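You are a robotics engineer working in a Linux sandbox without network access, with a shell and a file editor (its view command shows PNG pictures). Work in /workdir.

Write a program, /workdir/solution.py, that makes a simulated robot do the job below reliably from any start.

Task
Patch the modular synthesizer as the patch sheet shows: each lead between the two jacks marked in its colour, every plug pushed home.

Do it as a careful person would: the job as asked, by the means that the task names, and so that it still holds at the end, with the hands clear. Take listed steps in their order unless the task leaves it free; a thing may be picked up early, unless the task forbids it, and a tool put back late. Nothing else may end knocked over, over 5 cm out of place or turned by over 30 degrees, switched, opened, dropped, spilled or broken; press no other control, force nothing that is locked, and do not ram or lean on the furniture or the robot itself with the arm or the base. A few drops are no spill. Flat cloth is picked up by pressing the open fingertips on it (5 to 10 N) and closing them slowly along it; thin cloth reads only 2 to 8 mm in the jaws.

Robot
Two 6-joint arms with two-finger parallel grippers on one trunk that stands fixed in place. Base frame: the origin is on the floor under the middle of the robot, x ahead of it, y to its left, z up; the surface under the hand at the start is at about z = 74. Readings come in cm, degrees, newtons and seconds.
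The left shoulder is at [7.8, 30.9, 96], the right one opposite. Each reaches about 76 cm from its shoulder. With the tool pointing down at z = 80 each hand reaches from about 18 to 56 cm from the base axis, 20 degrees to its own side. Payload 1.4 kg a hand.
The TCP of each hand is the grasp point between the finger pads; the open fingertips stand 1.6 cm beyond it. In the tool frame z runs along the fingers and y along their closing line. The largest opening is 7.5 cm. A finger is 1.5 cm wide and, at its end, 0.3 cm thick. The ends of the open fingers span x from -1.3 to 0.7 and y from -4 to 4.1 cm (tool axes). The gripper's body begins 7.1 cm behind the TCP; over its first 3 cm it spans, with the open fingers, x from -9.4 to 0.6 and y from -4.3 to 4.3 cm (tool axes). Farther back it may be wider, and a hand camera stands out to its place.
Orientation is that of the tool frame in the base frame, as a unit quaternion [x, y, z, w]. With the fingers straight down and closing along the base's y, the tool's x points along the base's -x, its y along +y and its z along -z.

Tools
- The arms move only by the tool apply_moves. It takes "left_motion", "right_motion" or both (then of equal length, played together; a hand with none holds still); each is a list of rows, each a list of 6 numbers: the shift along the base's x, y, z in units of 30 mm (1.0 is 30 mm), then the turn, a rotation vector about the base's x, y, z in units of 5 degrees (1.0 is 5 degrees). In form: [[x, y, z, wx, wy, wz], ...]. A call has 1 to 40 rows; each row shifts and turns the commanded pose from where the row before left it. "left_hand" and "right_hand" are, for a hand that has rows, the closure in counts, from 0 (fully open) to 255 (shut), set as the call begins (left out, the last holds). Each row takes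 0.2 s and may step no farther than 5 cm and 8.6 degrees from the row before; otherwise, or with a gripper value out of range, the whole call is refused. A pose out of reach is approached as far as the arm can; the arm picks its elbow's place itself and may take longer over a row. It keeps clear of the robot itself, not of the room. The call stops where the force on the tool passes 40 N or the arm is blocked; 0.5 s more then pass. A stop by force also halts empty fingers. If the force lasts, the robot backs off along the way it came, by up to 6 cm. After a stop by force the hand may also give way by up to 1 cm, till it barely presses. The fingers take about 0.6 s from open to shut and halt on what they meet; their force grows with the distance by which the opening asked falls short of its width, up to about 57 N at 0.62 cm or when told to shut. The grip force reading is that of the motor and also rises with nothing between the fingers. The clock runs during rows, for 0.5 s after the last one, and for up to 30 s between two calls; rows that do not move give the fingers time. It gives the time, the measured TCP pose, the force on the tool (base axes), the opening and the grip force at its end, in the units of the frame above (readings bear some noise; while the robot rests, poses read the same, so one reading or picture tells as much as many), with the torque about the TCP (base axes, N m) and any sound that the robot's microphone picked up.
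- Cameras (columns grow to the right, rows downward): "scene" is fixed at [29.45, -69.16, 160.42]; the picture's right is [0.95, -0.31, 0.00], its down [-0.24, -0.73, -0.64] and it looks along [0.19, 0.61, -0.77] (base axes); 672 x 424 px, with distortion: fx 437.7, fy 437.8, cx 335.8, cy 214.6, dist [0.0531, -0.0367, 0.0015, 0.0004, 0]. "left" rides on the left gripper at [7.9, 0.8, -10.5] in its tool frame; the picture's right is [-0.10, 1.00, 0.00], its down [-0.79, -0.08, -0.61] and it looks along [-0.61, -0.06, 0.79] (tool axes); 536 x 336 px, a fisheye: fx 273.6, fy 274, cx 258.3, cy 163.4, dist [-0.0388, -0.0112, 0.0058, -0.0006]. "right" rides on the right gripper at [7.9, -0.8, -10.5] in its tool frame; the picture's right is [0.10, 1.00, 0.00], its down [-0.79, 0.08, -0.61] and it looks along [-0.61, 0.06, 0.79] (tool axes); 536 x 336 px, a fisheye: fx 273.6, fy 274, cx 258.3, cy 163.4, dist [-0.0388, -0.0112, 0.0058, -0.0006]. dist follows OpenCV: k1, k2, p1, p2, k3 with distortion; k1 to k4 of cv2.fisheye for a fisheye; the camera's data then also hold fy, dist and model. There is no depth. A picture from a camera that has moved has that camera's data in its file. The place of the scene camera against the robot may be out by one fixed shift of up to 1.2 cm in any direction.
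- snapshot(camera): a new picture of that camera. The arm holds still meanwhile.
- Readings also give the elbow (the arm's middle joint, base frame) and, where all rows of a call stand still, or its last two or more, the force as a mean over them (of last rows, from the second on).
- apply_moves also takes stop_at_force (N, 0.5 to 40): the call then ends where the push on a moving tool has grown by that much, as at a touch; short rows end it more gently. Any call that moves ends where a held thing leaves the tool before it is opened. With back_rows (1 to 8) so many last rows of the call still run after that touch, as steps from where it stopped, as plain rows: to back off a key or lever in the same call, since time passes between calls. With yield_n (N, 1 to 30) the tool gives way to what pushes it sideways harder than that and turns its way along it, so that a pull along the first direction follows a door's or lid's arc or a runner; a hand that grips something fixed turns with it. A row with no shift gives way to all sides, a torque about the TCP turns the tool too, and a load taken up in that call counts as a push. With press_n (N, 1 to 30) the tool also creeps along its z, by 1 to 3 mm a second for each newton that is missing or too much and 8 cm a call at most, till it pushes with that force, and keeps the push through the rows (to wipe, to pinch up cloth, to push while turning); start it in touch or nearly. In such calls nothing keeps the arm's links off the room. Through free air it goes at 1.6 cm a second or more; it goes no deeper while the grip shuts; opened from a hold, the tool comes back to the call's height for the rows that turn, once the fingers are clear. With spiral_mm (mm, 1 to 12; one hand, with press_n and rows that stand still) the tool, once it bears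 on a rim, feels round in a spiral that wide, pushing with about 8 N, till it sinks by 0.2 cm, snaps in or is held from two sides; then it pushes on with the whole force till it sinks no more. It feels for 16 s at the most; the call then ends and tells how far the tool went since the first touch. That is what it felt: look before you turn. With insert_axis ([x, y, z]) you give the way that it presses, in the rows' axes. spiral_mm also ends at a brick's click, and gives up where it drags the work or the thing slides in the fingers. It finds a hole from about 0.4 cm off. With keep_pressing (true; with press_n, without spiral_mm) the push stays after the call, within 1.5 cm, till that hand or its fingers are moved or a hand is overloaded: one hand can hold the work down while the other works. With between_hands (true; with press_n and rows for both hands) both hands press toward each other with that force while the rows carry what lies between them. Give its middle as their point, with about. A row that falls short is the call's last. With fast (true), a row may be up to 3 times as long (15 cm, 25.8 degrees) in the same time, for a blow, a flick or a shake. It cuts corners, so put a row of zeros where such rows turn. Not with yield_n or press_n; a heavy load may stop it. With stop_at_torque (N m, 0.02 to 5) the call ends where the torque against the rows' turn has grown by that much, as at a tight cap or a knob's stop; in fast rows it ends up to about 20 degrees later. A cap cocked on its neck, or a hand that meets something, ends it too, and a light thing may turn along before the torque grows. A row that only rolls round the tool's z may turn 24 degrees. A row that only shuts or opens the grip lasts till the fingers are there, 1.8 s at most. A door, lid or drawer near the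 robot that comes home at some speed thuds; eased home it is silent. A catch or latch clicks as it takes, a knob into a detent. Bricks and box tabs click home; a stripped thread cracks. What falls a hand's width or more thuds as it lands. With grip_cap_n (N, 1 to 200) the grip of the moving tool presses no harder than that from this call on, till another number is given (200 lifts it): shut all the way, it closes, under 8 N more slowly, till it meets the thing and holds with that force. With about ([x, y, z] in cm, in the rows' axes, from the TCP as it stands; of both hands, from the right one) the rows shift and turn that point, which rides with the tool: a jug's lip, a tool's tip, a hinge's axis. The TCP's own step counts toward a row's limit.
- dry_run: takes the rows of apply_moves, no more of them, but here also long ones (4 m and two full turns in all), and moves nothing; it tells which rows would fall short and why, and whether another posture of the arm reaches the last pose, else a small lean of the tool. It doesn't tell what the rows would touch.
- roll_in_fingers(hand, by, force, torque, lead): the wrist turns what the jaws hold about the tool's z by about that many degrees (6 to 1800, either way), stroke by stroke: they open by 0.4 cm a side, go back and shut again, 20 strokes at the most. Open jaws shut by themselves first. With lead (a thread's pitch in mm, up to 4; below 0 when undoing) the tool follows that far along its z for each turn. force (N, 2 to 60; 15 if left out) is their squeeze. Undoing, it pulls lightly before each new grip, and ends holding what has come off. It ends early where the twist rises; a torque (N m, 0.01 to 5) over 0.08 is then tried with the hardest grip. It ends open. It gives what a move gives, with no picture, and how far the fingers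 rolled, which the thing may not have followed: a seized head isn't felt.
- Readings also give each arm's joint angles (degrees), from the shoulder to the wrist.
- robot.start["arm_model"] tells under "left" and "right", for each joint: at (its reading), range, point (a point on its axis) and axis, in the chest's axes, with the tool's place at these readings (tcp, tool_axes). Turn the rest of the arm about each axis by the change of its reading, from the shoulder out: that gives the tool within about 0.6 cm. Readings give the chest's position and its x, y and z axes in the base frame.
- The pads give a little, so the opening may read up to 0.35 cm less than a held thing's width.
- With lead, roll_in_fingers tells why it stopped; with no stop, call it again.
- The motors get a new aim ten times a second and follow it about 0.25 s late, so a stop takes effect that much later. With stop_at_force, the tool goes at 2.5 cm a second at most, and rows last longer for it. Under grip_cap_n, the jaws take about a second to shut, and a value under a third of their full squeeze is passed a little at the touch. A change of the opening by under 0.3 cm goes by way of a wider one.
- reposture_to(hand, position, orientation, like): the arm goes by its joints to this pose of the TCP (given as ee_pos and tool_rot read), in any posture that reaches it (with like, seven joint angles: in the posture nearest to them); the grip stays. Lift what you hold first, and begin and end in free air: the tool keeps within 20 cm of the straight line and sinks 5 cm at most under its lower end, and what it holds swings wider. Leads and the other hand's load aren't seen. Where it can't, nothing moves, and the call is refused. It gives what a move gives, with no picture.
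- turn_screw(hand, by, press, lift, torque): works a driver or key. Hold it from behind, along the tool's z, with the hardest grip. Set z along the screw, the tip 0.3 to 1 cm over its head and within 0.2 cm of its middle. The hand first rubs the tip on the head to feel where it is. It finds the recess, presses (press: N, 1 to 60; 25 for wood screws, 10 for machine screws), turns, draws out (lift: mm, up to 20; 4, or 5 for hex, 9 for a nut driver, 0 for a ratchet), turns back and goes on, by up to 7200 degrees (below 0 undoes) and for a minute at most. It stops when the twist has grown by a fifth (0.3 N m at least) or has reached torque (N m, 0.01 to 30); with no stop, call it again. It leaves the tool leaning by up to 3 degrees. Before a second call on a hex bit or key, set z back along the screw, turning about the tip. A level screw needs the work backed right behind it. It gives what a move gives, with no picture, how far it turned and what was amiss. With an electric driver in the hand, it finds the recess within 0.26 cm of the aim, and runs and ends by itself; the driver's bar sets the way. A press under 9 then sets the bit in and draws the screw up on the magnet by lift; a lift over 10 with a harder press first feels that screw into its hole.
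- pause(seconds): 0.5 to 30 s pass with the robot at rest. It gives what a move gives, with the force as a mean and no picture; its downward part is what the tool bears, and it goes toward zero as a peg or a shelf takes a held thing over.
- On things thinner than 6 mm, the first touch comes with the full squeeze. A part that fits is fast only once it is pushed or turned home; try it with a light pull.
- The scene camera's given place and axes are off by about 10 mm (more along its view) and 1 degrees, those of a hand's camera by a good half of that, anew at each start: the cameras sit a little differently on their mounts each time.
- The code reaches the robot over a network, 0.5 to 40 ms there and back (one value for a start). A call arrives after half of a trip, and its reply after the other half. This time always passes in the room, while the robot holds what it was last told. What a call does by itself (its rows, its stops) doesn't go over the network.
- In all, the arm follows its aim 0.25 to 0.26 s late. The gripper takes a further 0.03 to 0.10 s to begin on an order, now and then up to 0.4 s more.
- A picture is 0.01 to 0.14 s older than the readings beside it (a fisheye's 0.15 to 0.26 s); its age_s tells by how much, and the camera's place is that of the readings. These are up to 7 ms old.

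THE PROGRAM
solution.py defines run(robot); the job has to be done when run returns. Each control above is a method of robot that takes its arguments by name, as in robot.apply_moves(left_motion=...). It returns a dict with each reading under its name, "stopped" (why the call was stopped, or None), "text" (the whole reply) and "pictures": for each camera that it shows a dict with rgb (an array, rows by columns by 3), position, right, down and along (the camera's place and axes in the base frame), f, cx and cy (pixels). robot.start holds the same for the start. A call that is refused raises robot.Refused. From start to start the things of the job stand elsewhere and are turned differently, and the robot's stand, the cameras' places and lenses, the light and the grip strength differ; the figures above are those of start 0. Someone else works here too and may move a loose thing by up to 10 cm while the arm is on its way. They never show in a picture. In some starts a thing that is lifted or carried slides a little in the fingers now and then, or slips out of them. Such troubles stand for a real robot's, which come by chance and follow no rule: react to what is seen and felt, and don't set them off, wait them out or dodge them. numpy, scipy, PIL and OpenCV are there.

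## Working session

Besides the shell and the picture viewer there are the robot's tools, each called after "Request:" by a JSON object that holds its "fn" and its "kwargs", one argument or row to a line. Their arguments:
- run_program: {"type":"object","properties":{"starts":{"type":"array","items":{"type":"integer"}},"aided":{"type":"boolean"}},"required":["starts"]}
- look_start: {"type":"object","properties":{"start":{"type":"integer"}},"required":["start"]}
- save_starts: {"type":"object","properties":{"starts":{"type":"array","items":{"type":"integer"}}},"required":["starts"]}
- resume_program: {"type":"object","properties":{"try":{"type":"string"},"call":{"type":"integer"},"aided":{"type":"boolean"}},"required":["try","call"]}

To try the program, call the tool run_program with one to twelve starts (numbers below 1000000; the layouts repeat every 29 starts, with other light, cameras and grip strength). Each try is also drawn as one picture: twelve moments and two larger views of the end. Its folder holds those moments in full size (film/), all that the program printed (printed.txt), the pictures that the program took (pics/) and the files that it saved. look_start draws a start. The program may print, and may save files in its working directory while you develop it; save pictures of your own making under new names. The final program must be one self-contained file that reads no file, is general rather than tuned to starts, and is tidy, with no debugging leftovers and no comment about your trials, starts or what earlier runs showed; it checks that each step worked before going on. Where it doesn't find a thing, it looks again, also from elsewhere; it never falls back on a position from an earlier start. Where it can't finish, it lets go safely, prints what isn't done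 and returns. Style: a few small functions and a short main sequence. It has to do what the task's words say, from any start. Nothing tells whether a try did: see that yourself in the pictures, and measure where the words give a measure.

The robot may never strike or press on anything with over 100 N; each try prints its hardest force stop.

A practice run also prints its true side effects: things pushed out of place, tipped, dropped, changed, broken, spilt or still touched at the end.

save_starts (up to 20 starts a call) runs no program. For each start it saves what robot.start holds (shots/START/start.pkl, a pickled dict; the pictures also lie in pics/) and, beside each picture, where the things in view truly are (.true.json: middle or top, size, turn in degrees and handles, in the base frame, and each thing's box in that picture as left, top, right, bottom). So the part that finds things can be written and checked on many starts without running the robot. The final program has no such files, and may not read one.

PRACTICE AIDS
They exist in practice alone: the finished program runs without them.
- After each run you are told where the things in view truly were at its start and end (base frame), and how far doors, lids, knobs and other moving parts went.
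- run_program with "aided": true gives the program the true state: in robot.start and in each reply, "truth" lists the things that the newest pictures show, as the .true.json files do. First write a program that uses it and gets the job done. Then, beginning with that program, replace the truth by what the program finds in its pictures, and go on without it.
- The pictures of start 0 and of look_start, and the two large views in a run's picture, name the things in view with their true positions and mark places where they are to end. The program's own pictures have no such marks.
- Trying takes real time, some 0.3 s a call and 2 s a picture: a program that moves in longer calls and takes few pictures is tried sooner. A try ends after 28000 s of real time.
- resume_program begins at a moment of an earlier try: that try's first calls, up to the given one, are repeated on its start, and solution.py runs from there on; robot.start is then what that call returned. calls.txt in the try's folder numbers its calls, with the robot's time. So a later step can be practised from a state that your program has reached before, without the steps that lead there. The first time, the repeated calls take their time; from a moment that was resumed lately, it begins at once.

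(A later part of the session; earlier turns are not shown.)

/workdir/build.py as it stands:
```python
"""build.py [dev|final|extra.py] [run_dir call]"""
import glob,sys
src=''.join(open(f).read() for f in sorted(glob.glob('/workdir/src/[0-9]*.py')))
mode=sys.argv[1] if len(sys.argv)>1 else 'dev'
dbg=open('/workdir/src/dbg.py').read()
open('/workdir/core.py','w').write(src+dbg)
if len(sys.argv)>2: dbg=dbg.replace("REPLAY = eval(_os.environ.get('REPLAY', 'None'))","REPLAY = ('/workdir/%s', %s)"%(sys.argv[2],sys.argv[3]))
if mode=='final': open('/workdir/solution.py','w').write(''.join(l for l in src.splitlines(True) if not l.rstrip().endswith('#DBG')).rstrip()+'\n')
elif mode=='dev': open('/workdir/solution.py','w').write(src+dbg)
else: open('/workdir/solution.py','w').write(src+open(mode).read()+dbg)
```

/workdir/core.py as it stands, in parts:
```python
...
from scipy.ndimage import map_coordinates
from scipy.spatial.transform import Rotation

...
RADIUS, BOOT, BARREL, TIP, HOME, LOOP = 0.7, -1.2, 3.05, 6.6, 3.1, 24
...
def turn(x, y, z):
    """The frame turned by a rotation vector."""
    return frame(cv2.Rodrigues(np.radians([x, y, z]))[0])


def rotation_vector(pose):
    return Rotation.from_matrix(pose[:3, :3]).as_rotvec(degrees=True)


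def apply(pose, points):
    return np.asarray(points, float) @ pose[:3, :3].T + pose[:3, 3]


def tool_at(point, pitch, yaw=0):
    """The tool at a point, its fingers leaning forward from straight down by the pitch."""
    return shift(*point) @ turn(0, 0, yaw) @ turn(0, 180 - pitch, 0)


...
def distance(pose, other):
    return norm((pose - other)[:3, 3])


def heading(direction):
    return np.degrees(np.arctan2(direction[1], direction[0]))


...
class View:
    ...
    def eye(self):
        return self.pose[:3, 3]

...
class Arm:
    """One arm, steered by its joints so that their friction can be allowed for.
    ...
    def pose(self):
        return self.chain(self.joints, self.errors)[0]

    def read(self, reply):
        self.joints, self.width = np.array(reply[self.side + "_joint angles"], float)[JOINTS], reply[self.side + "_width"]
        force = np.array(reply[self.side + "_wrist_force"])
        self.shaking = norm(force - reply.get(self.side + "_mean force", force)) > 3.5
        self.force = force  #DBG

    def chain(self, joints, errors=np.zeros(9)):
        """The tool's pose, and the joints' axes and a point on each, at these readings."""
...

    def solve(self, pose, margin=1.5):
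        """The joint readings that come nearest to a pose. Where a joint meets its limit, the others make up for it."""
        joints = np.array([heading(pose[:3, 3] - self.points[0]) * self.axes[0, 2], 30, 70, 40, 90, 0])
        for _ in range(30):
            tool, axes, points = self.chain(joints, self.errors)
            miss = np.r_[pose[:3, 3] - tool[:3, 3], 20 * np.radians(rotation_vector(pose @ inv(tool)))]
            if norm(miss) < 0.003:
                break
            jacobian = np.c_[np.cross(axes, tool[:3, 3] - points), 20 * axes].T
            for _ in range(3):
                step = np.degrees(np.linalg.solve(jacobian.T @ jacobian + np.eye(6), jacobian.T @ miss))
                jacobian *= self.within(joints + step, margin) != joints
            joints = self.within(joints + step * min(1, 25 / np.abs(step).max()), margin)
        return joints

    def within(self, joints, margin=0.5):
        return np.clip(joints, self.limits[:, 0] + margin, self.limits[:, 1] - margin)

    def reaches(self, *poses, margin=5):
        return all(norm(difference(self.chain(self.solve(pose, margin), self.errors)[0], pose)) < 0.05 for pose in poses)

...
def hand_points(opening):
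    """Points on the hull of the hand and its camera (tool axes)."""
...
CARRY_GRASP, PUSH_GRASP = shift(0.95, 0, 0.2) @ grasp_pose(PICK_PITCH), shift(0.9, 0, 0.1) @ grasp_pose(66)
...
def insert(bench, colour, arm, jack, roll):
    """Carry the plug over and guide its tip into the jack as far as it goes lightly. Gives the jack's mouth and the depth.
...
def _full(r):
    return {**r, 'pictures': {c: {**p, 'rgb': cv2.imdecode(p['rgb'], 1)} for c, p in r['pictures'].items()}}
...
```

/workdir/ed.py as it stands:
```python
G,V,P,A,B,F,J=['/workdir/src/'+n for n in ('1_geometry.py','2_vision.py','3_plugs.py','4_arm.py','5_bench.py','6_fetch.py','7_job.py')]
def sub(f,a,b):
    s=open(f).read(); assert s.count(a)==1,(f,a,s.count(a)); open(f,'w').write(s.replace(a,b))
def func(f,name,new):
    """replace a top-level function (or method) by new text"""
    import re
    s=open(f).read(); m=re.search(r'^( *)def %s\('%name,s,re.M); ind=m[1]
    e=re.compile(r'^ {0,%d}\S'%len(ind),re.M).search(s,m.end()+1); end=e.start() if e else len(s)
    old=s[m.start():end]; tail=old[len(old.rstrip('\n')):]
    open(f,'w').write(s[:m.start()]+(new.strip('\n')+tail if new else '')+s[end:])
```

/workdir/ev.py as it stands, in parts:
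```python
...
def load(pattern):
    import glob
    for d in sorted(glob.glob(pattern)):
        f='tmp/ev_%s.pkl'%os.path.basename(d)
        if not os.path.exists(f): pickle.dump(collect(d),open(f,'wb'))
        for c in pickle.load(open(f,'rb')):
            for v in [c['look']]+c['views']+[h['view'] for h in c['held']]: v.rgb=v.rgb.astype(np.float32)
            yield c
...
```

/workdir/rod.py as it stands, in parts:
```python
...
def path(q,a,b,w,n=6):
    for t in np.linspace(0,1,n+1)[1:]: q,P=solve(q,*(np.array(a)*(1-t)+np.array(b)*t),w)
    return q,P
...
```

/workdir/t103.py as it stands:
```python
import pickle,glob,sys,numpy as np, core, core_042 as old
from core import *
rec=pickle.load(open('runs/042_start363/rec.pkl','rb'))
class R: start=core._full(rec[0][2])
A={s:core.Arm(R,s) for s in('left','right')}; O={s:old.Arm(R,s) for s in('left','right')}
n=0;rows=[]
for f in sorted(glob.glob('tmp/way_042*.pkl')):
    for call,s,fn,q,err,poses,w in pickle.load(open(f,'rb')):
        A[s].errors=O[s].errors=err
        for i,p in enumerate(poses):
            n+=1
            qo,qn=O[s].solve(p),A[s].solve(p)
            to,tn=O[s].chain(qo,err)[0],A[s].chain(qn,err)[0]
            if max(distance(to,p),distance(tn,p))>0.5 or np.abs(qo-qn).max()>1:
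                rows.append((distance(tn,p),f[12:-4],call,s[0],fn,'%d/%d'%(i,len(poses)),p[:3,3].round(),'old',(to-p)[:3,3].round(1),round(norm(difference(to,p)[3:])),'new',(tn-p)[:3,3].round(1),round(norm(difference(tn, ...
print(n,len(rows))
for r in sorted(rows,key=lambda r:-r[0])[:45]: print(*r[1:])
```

```bash
cd /workdir && python3 - <<'E'
from ed import *
s=open(A).read()
a=s.index('    def solve(self'); b=s.index('    def within(')
s=s[:a]+'''    def solve(self, pose, margin=1.5):
        """The joint readings that come nearest to a pose. Where a joint meets its limit, the others make up for it."""
        joints = np.array([heading(pose[:3, 3] - self.points[0]) * self.axes[0, 2], 30, 70, 40, 90, 0])
        for _ in range(30):
            tool, axes, points = self.chain(joints, self.errors)
            miss = np.r_[pose[:3, 3] - tool[:3, 3], 20 * np.radians(rotation_vector(pose @ inv(tool))), np.zeros(6)]
            jacobian = np.radians(np.c_[np.cross(axes, tool[:3, 3] - points), 20 * axes, np.eye(6)].T)
            step = lsq_linear(jacobian, miss, [self.within(joints + most, margin) - joints for most in (-25, 25)], "bvls").x
            joints = joints + step
            if norm(step) < 0.01:
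                break
        return joints

'''+s[b:]
open(A,'w').write(s)
sub(G,"from scipy.spatial","from scipy.optimize import lsq_linear\nfrom scipy.spatial")
E
python3 build.py dev; time python3 t103.py | head -12; python3 - <<'E'
import pickle,glob,time,numpy as np, sys
sys.path.insert(0,'/workdir')
import core, core_042 as old
from core import *
rec=pickle.load(open('/workdir/runs/042_start363/rec.pkl','rb'))
class R: start=core._full(rec[0][2])
rng=np.random.default_rng(0)
for s in ('left','right'):
    a,o=core.Arm(R,s),old.Arm(R,s)
    P=[tool_at((rng.uniform(18,60),a.outward*rng.uniform(-30,70),rng.uniform(75,105)),rng.uniform(-20,60),rng.uniform(-70,70)+180*(rng.random()<.15))@turn(rng.uniform(-25,25),0,0) for _ in range(1500)]
    t=time.time(); ro=np.array([o.reaches(p) for p in P]); t1=time.time(); rn=np.array([a.reaches(p) for p in P]); t2=time.time()
    print(s,'old',ro.sum(),'new',rn.sum(),'old only',(ro&~rn).sum(),'new only',(rn&~ro).sum(),t1-t,t2-t1, 'differ',sum(np.abs(a.solve(p)-o.solve(p)).max()>.1 for p,k in zip(P,ro&rn) if k))
    for p,k in zip(P,rn&~ro):
        if k: print('   ',p[:3,3].round(),a.solve(p).round())
E
```

```text
2935 87
start363 132 r carry 6/8 [ 35.   0. 103.] old [  4.4   3.6 -12.8] 8 new [-1.3 -0.9 -2.1] 11 [40. 36. 50. 86. 82. 44.]
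start372 374 l carry 6/8 [ 38.   6. 103.] old [ 8.3 -5.  -7.9] 18 new [-1.2  0.5 -2.1] 11 [31. 31. 60. 86. 83. 35.]
start372 442 l carry 6/8 [ 38.  15. 103.] old [12.3 -5.1 -0.7] 29 new [-1.   0.3 -2.2] 10 [22. 24. 69. 86. 87. 21.]
start379 141 r carry 6/8 [ 27.  10. 103.] old [  3.3   4.1 -13.5] 8 new [-1.1 -1.  -1.9] 11 [53. 37. 50. 86. 80. 63.]
start363 457 l carry 6/8 [ 39.   3. 103.] old [  4.6  -3.3 -11.8] 8 new [-1.2  0.8 -2. ] 10 [34. 36. 50. 86. 86. 33.]
start372 306 l carry 6/8 [ 38.  27. 103.] old [10.6 -1.2  1.5] 26 new [-0.8  0.1 -2.2] 9 [ 6. 20. 76. 86. 90.  5.]
start371 377 l carry 6/8 [ 38.  16. 103.] old [12.  -4.9  0.2] 29 new [-0.9  0.3 -2.1] 9 [21. 24. 69. 86. 88. 16.]
start372 238 l carry 6/8 [ 38.  30. 103.] old [10.3 -0.4  1.2] 24 new [-0.7  0.  -2.1] 9 [ 2. 19. 76. 86. 90.  1.]
start371 243 l carry 6/8 [ 40.  39. 103.] old [12.8  2.4  0.8] 29 new [-0.9 -0.1 -2. ] 9 [-11.  24.  69.  86.  93. -17.]
start363 390 r carry 6/8 [ 39.  -6. 103.] old [  5.8   3.3 -10.1] 10 new [-1.2 -0.5 -1.8] 9 [30. 35. 52. 86. 81. 39.]
start308 357 l carry 6/8 [ 37.   4. 103.] old [ 7.  -5.2 -7.4] 15 new [-1.   0.6 -1.9] 9 [35. 32. 57. 86. 85. 36.]
left old 732 new 732 old only 0 new only 0 6.446504592895508 4.39748477935791 differ 0
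right old 736 new 736 old only 0 new only 0 6.168800592422485 4.150348424911499 differ 0
real	0m10.528s
user	0m10.530s
sys	0m0.085s
```

```bash
cd /workdir && cat > t104.py <<'E'
"""clearance over the panel along the joint paths of recorded waypoints, with the present solver"""
import pickle,glob,sys,numpy as np, core
from core import *
rec=pickle.load(open('runs/042_start363/rec.pkl','rb'))
class R: start=core._full(rec[0][2])
A={s:core.Arm(R,s) for s in('left','right')}
rows=[]
for f in sorted(glob.glob('tmp/way_042*.pkl')):
    log=pickle.load(open('runs/'+f[8:-4]+'/log.pkl','rb')); panel=[l[2]['panel'] for l in log if l[0]=='panel'][0]
    for call,s,fn,q,err,poses,w in pickle.load(open(f,'rb')):
        a=A[s]; a.errors=err; Q=[q]+[a.solve(p) for p in poses]
        P=[a.chain(j,err)[0] for u,v in zip(Q,Q[1:]) for j in np.linspace(u,v,12)]
        worst=(99,)
        for i,t in enumerate(P):
            if min(distance(t,P[0]),distance(t,P[-1]))<7: continue
            pts=hand_points(w)
            if w<1.6 and fn=='carry': pts=np.vstack([pts,apply(inv(CARRY_GRASP),[(TIP,0,0),(3,0,-.7)])])
            p=apply(inv(panel)@t,pts)
            over=(np.abs(p[:,0])<18.8)&(p[:,1]>-3)&(p[:,1]<18)
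            if over.any(): worst=min(worst,(p[over,2].min(),i//12,t[:3,3].round(0).tolist(),p[over][p[over,2].argmin()].round(0).tolist()))
        if worst[0]<7: rows.append((round(worst[0],1),f[12:-4],call,s,fn,*worst[1:]))
for r in sorted(rows)[:30]: print(*r)
E
python3 t104.py
```

```text
3.8 start356 23 left carry 4 [40.0, 40.0, 91.0] [-19.0, 8.0, 4.0]
3.8 start372 23 left carry 4 [37.0, 36.0, 91.0] [-19.0, 8.0, 4.0]
3.9 start363 23 left carry 4 [39.0, 23.0, 91.0] [-18.0, 8.0, 4.0]
4.1 start371 23 left carry 4 [39.0, 45.0, 91.0] [-18.0, 8.0, 4.0]
4.1 start380 23 left carry 4 [31.0, 43.0, 91.0] [-19.0, 8.0, 4.0]
4.1 start383 23 left carry 4 [32.0, 45.0, 91.0] [-19.0, 8.0, 4.0]
4.3 start308 23 left carry 4 [35.0, 32.0, 91.0] [-19.0, 7.0, 4.0]
4.3 start379 23 left carry 4 [31.0, 33.0, 91.0] [-19.0, 8.0, 4.0]
4.7 start356 51 left carry 5 [38.0, 37.0, 91.0] [-18.0, 7.0, 5.0]
4.8 start363 64 left carry 5 [38.0, 21.0, 91.0] [-18.0, 7.0, 5.0]
5.7 start363 184 right carry 3 [45.0, -19.0, 86.0] [19.0, 8.0, 6.0]
5.7 start363 229 right carry 3 [45.0, -22.0, 84.0] [18.0, -3.0, 6.0]
6.0 start379 485 left carry 3 [38.0, 42.0, 84.0] [-18.0, -2.0, 6.0]
6.1 start372 238 left carry 3 [42.0, -11.0, 84.0] [17.0, -2.0, 6.0]
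6.2 start380 255 left carry 3 [41.0, -3.0, 84.0] [17.0, -3.0, 6.0]
```

```bash
cd /workdir
python3 build.py final && cp solution.py final_043.py && cp -r src src_043 && sed -n '/^# -* *.*\(seeing\|vision\|pictures\)/,$p' solution.py | head -0; cat src/2_vision.py src/3_plugs.py | grep -v '#DBG'; grep -c dbg solution.py; wc -l solution.py; awk 'length>150' solution.py | wc -l
```

```text
# ---------------------------------------------------------------- pictures

class View:
    """A picture from a hand's fisheye camera, with the camera's pose."""

    def __init__(self, picture, pose):
        self.rgb = np.asarray(picture["rgb"], np.float32)
        self.pose = pose
        self.focal = np.array([picture["f"], picture["fy"]])
        self.centre = np.array([picture["cx"], picture["cy"]])
        self.lens = np.r_[np.asarray(picture["dist"])[::-1], 1]

    @property
    def eye(self):
        return self.pose[:3, 3]

    def project(self, points):
        local = (points - self.eye) @ self.pose[:3, :3]
        off = np.hypot(local[..., 0], local[..., 1]) + 1e-9
        angle = np.arctan2(off, local[..., 2])
        scale = angle * np.polyval(self.lens, angle ** 2) / off
        return local[..., :2] * scale[..., None] * self.focal + self.centre

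    def rays(self, pixels):
        flat = (np.asarray(pixels, float) - self.centre) / self.focal
        angle = off = norm(flat, axis=-1, keepdims=True) + 1e-9
        for _ in range(8):
            angle = off / np.polyval(self.lens, angle ** 2)
        return np.concatenate([flat / off * np.sin(angle), np.cos(angle)], -1) @ self.pose[:3, :3].T

    def gaps(self, points, edges, normals):
        """By how many pixels points lie outside their edges."""
        return ((self.project(points) - edges) * normals).sum(1)

    def rectify(self, board, step, margin=0):
        """The picture redrawn on the plane of a board."""
        pixels = self.project(apply(board, board_grid(step, margin))).astype(np.float32)
        return cv2.remap(self.rgb, pixels, None, cv2.INTER_CUBIC)

    def tint(self, colour, slack=0, pale=False):
        """How surely (0 to 1) each pixel has a lead's hue, give or take the slack.

        Wood is as warm as some leads, so pale pixels such as highlights count only if asked.
        """
        hue, saturation, value = cv2.split(cv2.cvtColor(self.rgb, cv2.COLOR_RGB2HSV))
        middle, width = HUES[colour]
        off = np.abs((hue - middle + 180) % 360 - 180) - slack
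        least = np.interp(hue, [0, 12, 27, 60, 80, 330, 360], [0.5, 0.55, 0.68, 0.4, 0.27, 0.27, 0.5]) * (0.6 if pale else 1)
        return (ramp(off, width + 2, width - 2) * ramp(saturation, least - 0.04, least + 0.04)
                * ramp(saturation * value, 12, 24)).astype(np.float32)


def sample(image, pixels):
    if image.ndim == 3:
        return np.stack([sample(channel, pixels) for channel in cv2.split(image)], -1)
    return map_coordinates(image, [pixels[..., 1], pixels[..., 0]], order=1)


def peak_offset(before, at, after):
    return np.clip(0.5 * (before - after) / np.minimum(before - 2 * at + after, -1e-9), -1, 1)


def find_edges(image, pixels, normals, reach, tint=None):
    """The steepest fall (in a colour picture: change) along each normal, and its size.

    With a tint, an edge counts for more where the tint ends at it.
    """
    steps = np.arange(-reach - 0.75, reach + 0.8, 0.25)
    profile = sample(image, pixels[:, None] + steps[:, None] * normals[:, None])
    fall = profile[:, :-6] - profile[:, 6:]
    fall = cv2.GaussianBlur(norm(fall, axis=-1) if image.ndim == 3 else fall, (0, 1), 2)
    favour = 1
    if tint is not None:
        inner, outer = (sample(tint, pixels[:, None] + (steps[3:-3, None] + side) * normals[:, None]) for side in (-2, 2.5))
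        favour = (0.3 + inner) * (1.25 - outer)
    peaks = fall >= cv2.dilate(fall, np.ones((1, 3)))
    best = np.clip((fall * favour * peaks).argmax(1), 1, fall.shape[1] - 2)
    before, at, after = (fall[np.arange(len(best)), best + k] for k in (-1, 0, 1))
    found = steps[best + 3] + 0.25 * peak_offset(before, at, after)
    return pixels + found[:, None] * normals, np.where((at >= before) & (at >= after), at, 0)


def normals_of(tangents):
    return np.c_[tangents[:, 1], -tangents[:, 0]] / (norm(tangents, axis=1, keepdims=True) + 1e-12)


# ---------------------------------------------------------------- the camera on the hand

def finger_outline():
    """Points on the outline of the open fingers, and the outline's direction at them (tool axes)."""
    z = np.linspace(-3.5, 1.3, 16)
    back = np.c_[np.full(16, 0.7), 3.75 + np.interp(z, [-4, -2, 0, 1.6], [1.97, 1.09, 0.52, 0.29]), z]
    end = np.linspace((0.7, 3.97, 1.6), (0.7, 3.82, 1.6), 5)
    sole = np.linspace((0.45, 3.75, 1.6), (0, 3.75, 1.6), 4)
    z = np.linspace(1.3, -2, 14)
    front = np.c_[np.interp(z, [-2, 0, 1.6], [-3, -1.8, -0.41]), np.full(14, 3.75), z]
    parts = [(part * (1, side, 1), side) for side in (-1, 1) for part in (back, end, sole, front)]
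    return (np.vstack([part for part, _ in parts]),
            np.vstack([-side * np.gradient(part, axis=0) for part, side in parts]))


def fit_mount(pictures, nominal):
    """The camera's true pose on the hand, from the open fingers in its pictures; None if unclear."""
    view = View(pictures[0], nominal)
    darkness = 255 - np.max([np.mean(picture["rgb"], axis=2) for picture in pictures], axis=0).astype(np.float32)
    points, along = finger_outline()
    normals = normals_of(view.project(points + 0.01 * along) - view.project(points))
    shifts = np.mgrid[-2.4:2.5:0.15, -2.4:2.5:0.15, -2.4:2.5:0.15].reshape(3, -1).T
    pixels, soft = view.project(points + shifts[:, None]), cv2.GaussianBlur(darkness, (0, 0), 1)
    contrast = sample(soft, pixels - 1.5 * normals) - sample(soft, pixels + 1.5 * normals)
    hand = shift(*shifts[np.sqrt(np.maximum(contrast, 0)).sum(1).argmax()])
    for reach in (4, 2.5, 2):
        edges, contrast = find_edges(darkness, view.project(apply(hand, points)), normals, reach)
        hand, _ = adjust(hand, lambda pose: 2 * ramp(contrast, 2, 10) * view.gaps(apply(pose, points), edges, normals),
                         np.eye(4), spread(2, 2, 2, 0.3, 0.3, 0.3))
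    good = (contrast > 9) & (np.abs(view.gaps(apply(hand, points), edges, normals)) < 0.8)
    return inv(hand) @ nominal if good.reshape(2, -1).mean(1).min() > 0.6 else None


# ---------------------------------------------------------------- the panel and the sheet

def board_grid(step, margin=0):
    x, y = np.meshgrid(np.arange(-21 - margin, 21.001 + margin, step), np.arange(-4 - margin, 19.001 + margin, step))
    return np.stack([x, y, 0 * x], -1)


class Board:
    """A flat face known by its marks: groups of (places, half the size of a mark, its discs' radius and brightness)."""

    def __init__(self, slope, height, *groups):
        self.slope, self.height = slope, height
        image = np.zeros(board_grid(0.05).shape[:2], np.float32)
        for places, _, discs in groups:
            for (x, y, _), (radius, brightness) in product(places, discs):
                cv2.circle(image, (round((x + 21) * 320), round((y + 4) * 320)), round(radius * 320), brightness, -1, shift=4)
        self.looks = {step: cv2.GaussianBlur(image, (0, 0), np.hypot(1.8, 6 * step))[::round(step * 20), ::round(step * 20)]
                      for step in (0.05, 0.1)}
        self.marks = np.vstack([np.c_[places[:, :2].round(1), np.full(len(places), half)] for places, half, _ in groups])

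    @staticmethod
    def patch(image, mark, step, margin=0):
        x, y, half = mark
        left, top, size = round((x + 21 - half) / step), round((y + 4 - half) / step), round(2 * (half + margin) / step) + 1
        return image[top:top + size, left:left + size]

    def match(self, view, pose, step, reach):
        """For each mark, how well its look matches at each shift within the reach."""
        image = view.rectify(pose, step, reach).min(2)
        return [cv2.matchTemplate(self.patch(image, mark, step, reach), self.patch(self.looks[step], mark, step),
                                  cv2.TM_CCOEFF_NORMED) for mark in self.marks]

    def fit(self, view, expected, reach):
        """Refine a pose that is off by up to the reach. Gives how many marks fit, the pose and its covariance."""
        votes = sum(cv2.dilate(np.maximum(score - 0.5, 0), np.ones((7, 7))) for score in self.match(view, expected, 0.1, reach))
        y, x = np.unravel_index(cv2.GaussianBlur(votes, (0, 0), 2).argmax(), votes.shape)
        board = expected @ shift(x * 0.1 - reach, y * 0.1 - reach, 0)
        for step, reach, scale in ((0.1, 0.8, 3), (0.1, 0.5, 1), (0.05, 0.25, 0.3)):
            points, seen = [], []
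            for (u, v, _), score in zip(self.marks, self.match(view, board, step, reach)):
                y, x = np.unravel_index(score.argmax(), score.shape)
                if score[y, x] > 0.7 and 0 < min(x, y) and max(x, y) < len(score) - 1:
                    points.append((u, v, 0))
                    seen.append((u + (x + peak_offset(*score[y, x - 1:x + 2])) * step - reach,
                                 v + (y + peak_offset(*score[y - 1:y + 2, x])) * step - reach, 0))
            if len(points) < 8:
                return 0, board, None
            pixels = view.project(apply(board, seen))
            board, doubt = adjust(board, lambda pose: (view.project(apply(pose, points)) - pixels).ravel() / scale,
                                  expected, spread(5, 5, 5, 6, 6, 6))
        return int((norm(view.project(apply(board, points)) - pixels, axis=1) < 0.7).sum()), board, doubt

    def best_fit(self, view, guesses, reach):
        return max((self.fit(view, guess, reach) for guess in guesses), key=lambda fit: fit[0])

    def search(self, view):
        """Find the board anywhere on the table by its jacks, and fit it."""
        spots = np.zeros(view.rgb.shape[:2], np.float32)
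        for size in (9, 11, 13, 17, 21, 27):
            padded = np.pad(view.rgb.min(2), size // 2, mode="edge")
            pattern = cv2.resize(self.patch(self.looks[0.05], self.marks[0], 0.05), (size, size), interpolation=cv2.INTER_AREA)
            spots = np.maximum(spots, cv2.matchTemplate(padded, pattern, cv2.TM_CCOEFF_NORMED))
        spots = cv2.GaussianBlur(cv2.dilate(ramp(spots, 0.55, 0.8), np.ones((5, 5))), (0, 0), 2)
        places = np.mgrid[20:95:0.8, -50:60:0.8, self.height:self.height + 1].reshape(3, -1).T
        guesses = []
        for yaw in range(-32, 33, 4):
            offsets = apply(board_at((0, 0, 0), self.slope, yaw), self.marks[:len(JACKS)] * (1, 1, 0))
            score = sample(spots, view.project(places[:, None] + offsets)).sum(1)
            guesses.append((score.max(), board_at(places[score.argmax()], self.slope, yaw)))
        guesses.sort(key=lambda guess: -guess[0])
        return self.best_fit(view, [pose for _, pose in guesses[:4]], 3)


PANEL = Board(PANEL_SLOPE, PANEL_HEIGHT, (JACKS, 1.1, [(0.85, 1), (0.4, -0.2)]), (SCREWS, 0.5, [(0.22, 1)]))
SHEET = Board(SHEET_SLOPE, SHEET_HEIGHT, (JACKS * SHEET_SCALE, 1.2, [(0.7, -1)]), (KNOBS * SHEET_SCALE, 1.9, [(1.3, -1)]))


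def read_sheet(view):
    """The two jacks that the sheet marks in each colour; None unless every jack on it is plain to see."""
    count, sheet, _ = SHEET.search(view)
    ring = np.array([(np.cos(angle), np.sin(angle), 0) for angle in np.arange(0, 6.2, np.pi / 6)])
    around, inside = (sample(view.rgb, view.project(apply(sheet, (JACKS * SHEET_SCALE)[:, None] + radius * ring))) for radius in (1.4, 0.35))
    paper = np.percentile(around, 75, axis=(0, 1)) + 1
    hue, saturation, value = cv2.cvtColor(np.float32([inside.mean(1) / paper]), cv2.COLOR_RGB2HSV)[0].T
    if count < 12 or np.median(around / paper, axis=(1, 2)).min() < 0.6:
        return None
    marked = {}
    for jack in np.flatnonzero(saturation * value > 0.2):
        marked.setdefault(min(HUES, key=lambda colour: abs((hue[jack] - HUES[colour][0] + 180) % 360 - 180)), []).append(jack)
    return marked if marked and all(len(jacks) == 2 for jacks in marked.values()) else None


# ---------------------------------------------------------------- the plugs

SURE, LIKELY = 0.87, 0.66  # scores of a spotted plug
Fit = namedtuple("Fit", "pose doubt share closeness")


def tilt_of(plug):
    """By how much a plug points downward."""
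    return -np.degrees(np.arcsin(plug[2, 0]))


def off_mat(plug):
    return plug[2, 3] < MAT + 0.3


def lying(plug):
    """A plug's frame without roll. It is level unless the plug's lead clearly holds its rear up."""
    return shift(*plug[:3, 3]) @ turn(0, 0, heading(plug[:, 0])) @ turn(0, max(tilt_of(plug) - 4, 0), 0)


def plug_pattern(angle, step):
    """Weights that add up to 1 on a barrel lying at this heading, and to less on any other shape."""
    x, y = np.meshgrid(*[np.arange(-3, 3.001, step)] * 2)
    along, across = apply(turn(0, 0, -angle), np.stack([x, y, 0 * x], -1)).transpose(2, 0, 1)[:2]
    across = np.abs(across)
    parts = ((1.0, (np.abs(along) < 1.4) & (across < 0.55)), (0.3, (np.abs(along + 2.3) < 0.5) & (across < 0.2)),
             (-1.0, (np.abs(along) < 2.4) & (np.abs(across - 1.3) < 0.3)), (-0.6, (np.abs(along - 2.5) < 0.5) & (across < 0.8)))
    return sum(weight * part / part.sum() for weight, part in parts).astype(np.float32) / 1.3


def spot_plugs(view, colour, panel, step=0.15):
    """The score and pose of the plugs of a colour that lie flat in a view, off the synthesizer."""
    x, y = np.meshgrid(np.arange(-30, 22, step) + panel[0, 3], np.arange(-32, 32, step) + view.eye[1])
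    places = np.stack([x, y, 0 * x + MAT + RADIUS], -1)
    flat = cv2.remap(view.tint(colour), view.project(places).astype(np.float32), None, cv2.INTER_LINEAR)
    eye, ends = apply(inv(panel), view.eye), apply(inv(panel), places)
    crossing = eye + (ends - eye) * (eye[2] / (eye[2] - ends[..., 2:]))
    hidden = (np.abs(crossing[..., 0]) < CASE_HALF_WIDTH + 0.5) & (np.maximum(crossing[..., 1], ends[..., 1] + 3) > -3)
    angles = np.arange(-180, 180, 10)
    scores = np.array([cv2.filter2D(flat, -1, plug_pattern(angle, step)) for angle in angles])
    best, plugs = scores.max(0) * ~hidden * (np.abs(ends[..., 0]) < 56), []
    while best.max() > 0.5 and len(plugs) < 6:
        row, column = np.unravel_index(best.argmax(), best.shape)
        middle = places[row, column]
        plug = shift(*middle) @ turn(0, 0, angles[scores[:, row, column].argmax()]) @ shift(-BARREL / 2, 0, 0)
        drop = (MAT - TABLE) * ramp(abs(ends[row, column, 0]), MAT_EDGE + 0.8, MAT_EDGE - 0.4)
        grounded = shift(*drop * (middle - view.eye) / (view.eye - middle)[2]) @ plug
        fit = fit_plug(view, colour, grounded, spread(0.7, 0.7, 0.05, 0.5, 0.5, 8), 0.5)
        plugs.append((0.3 * best.max() + 0.7 * fit.share, lying(fit.pose) if fit.share > 0.6 else grounded))
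        cv2.line(best, *(np.int32((apply(plug, (x, 0, 0)) - places[0, 0])[:2] / step).tolist() for x in (-1.5, 4.5)), 0, round(2.4 / step))
    return plugs


def barrel_outline(view, plug):
    """Points of the barrel (plug axes) that make its outline in a view, and the outline's direction."""
    eye = apply(inv(plug), view.eye)
    facing, limb = np.arctan2(eye[2], eye[1]), np.arccos(min(RADIUS / norm(eye[1:]), 1))
    rear = 2 * np.pi - limb if eye[0] < 0 else -limb
    parts = [np.linspace(start, end, count + 2)[1:-1] for start, end, count in (
        ((0, -limb), (BARREL, -limb), 9), ((BARREL, -limb), (BARREL, limb), 13),
        ((BARREL, limb), (0, limb), 9), ((0, limb), (0, rear), 15))]
    parts = [np.c_[x, RADIUS * np.cos(facing + angle), RADIUS * np.sin(facing + angle)] for x, angle in map(np.transpose, parts)]
    return np.vstack(parts), np.vstack([np.gradient(part, axis=0) for part in parts])


def centre_plug(view, tint, plug, reach):
    """Shift a plug across the line of sight, by up to the reach, onto the best patch of its colour."""
    outline = view.project(apply(plug, barrel_outline(view, plug)[0]))
    middle = apply(plug, (BARREL / 2, 0, 0))
    pixel, size = view.project(middle), view.focal[0] / norm(middle - view.eye)
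    half, reach = int(np.abs(outline - pixel).max() + 0.6 * size), int(reach * size) + 1
    inside = cv2.fillConvexPoly(np.zeros((2 * half + 1,) * 2, np.uint8), cv2.convexHull(np.int32(outline - pixel + half + 0.5)), 1)
    gap = cv2.distanceTransform(1 - inside, cv2.DIST_L2, 3)
    around = (gap > 1) & (gap < 0.4 * size)
    patch = cv2.getRectSubPix(tint, (2 * (half + reach) + 1,) * 2, pixel.tolist())
    score = cv2.matchTemplate(patch, np.float32(inside / inside.sum() - around / around.sum()), cv2.TM_CCORR)
    score -= 0.1 * ((np.indices(score.shape) - reach) ** 2).sum(0) / reach ** 2
    found = pixel + np.array(np.unravel_index(score.argmax(), score.shape))[::-1] - reach
    return shift(*view.eye + view.rays(found) * norm(middle - view.eye) - middle) @ plug, score.max()


def behind_fingers(view, points, tool, opening):
    """Which points the fingers hide in a view."""
    rays = points[:, None] + np.linspace(0, 0.5, 40)[:, None] * (view.eye - points[:, None])
    x, y, z = np.moveaxis(apply(inv(tool), rays), -1, 0)
    within = np.abs(np.abs(y) - opening / 2 - 0.3) < 0.3 + 0.15 * ramp(norm(rays - points[:, None], axis=2), 0, 1)
    return (within & (x < 0.85) & (z < 1.75) & (z < x + 2.2)).any(1)


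def fit_plug(view, colour, expected, doubt, reach, arm=None, pale=False):
    """Fit a plug's pose to its outline. The share is the part of the visible outline that fits; the closeness ranks rival fits.

    Blur changes the outline's size, so that counts fully only close by, in an arm's fingers.
    """
    image, tint = view.rgb - 0.7 * view.rgb.mean(2, keepdims=True), view.tint(colour, 4, pale)
    plug, score = centre_plug(view, tint, expected, reach)

    def gaps(pose):
        """How far the outline lies outside the edges, apart from its excess all round, and that excess."""
        pixels = view.gaps(apply(pose, points), edges, normals)
        excess = 0 if arm else 0.9 * np.average(pixels, weights=weight ** 2 + 1e-6)
        return pixels - excess, np.clip(excess, -1.5, 1.5)

    excess = 0
    for reach in (4, 3, 2, 1.5):
        points, along = barrel_outline(view, plug)
        pixels = view.project(apply(plug, points))
        normals = normals_of(view.project(apply(plug, points + 0.01 * along)) - pixels)
        normals *= np.sign(((pixels - pixels.mean(0)) * normals).sum())
        edges, contrast = find_edges(image, pixels - excess * normals, normals, reach, tint)
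        boot = view.project(apply(plug, np.linspace((-0.3, 0, 0), (BOOT - 0.5, 0, 0), 12)))
        size = view.focal[0] / norm(plug[:3, 3] - view.eye)
        free = (points[:, 0] > 0) | (norm(pixels[:, None] - boot, axis=2).min(1) > 0.45 * size)
        if arm:
            free &= ~behind_fingers(view, apply(plug, points), arm.pose, arm.width)
        length = norm(view.project(apply(plug, points + along)) - pixels, axis=1)
        visible = ramp(length, 0, 2) * free
        weight = ramp(contrast, 2, 8) * np.sqrt(visible) * 4 / reach
        plug, covariance = adjust(plug, lambda pose: weight * gaps(pose)[0], expected, doubt)
        miss, excess = gaps(plug)
    found = (contrast > 5) & (score > 0.2)
    return Fit(plug, covariance, visible[found & (np.abs(miss) < 1.2)].sum() / (visible.sum() + 1),
               np.average(found * np.exp(-np.square(miss / 0.6)), weights=length * (1 + free)))


def fit_lying(view, colour, plug, doubt, reach):
    """Fit a loose plug, whose lead may hold its rear up."""
    guesses = [plug @ shift(BARREL, 0, tilt / 50) @ turn(0, tilt, 0) @ shift(-BARREL, 0, 0) for tilt in (0, 8, 16)]
    fits = [fit_plug(view, colour, guess, doubt, reach) for guess in guesses]
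    return max(fits, key=lambda fit: fit.closeness - 0.01 * abs(tilt_of(fit.pose)))


0
1305 solution.py
0
```

```bash
cd /workdir && python3 - <<'E'
from ed import *
sub(A,"joints = np.array([heading(pose[:3, 3] - self.points[0]) * self.axes[0, 2], 30, 70, 40, 90, 0])","joints = self.within([heading(pose[:3, 3] - self.points[0]) * self.axes[0, 2], 30, 70, 40, 90, 0], margin)")
E
python3 build.py final && cp solution.py final_043.py && rm -r src_043 && cp -r src src_043 && python3 - <<'E'
import pickle,numpy as np, sys
sys.path.insert(0,'/workdir')
import core, solution
from solution import *
rec=pickle.load(open('/workdir/runs/042_start363/rec.pkl','rb'))
class R: start=core._full(rec[0][2])
rng=np.random.default_rng(0)
for s in ('left','right'):
    a=Arm(R,s); n=0
    for _ in range(1500):
        p=tool_at((rng.uniform(-30,90),rng.uniform(-90,90),rng.uniform(70,125)),rng.uniform(-90,90),rng.uniform(-180,180))
        n+=a.reaches(p)
    n+=a.reaches(tool_at((-5,a.points[0,1],99),10)); print(n)
E
python3 - <<'E'
import ast,re
s=open('/workdir/solution.py').read(); t=ast.parse(s)
names={n.name for n in ast.walk(t) if isinstance(n,(ast.FunctionDef,ast.ClassDef))}|{x.id for n in t.body if isinstance(n,ast.Assign) for x in ast.walk(n.targets[0]) if isinstance(x,ast.Name)}
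print([n for n in names if len(re.findall(r'\b'+n+r'\b',s))<2])
E
```

```text
164
148
['run']
```

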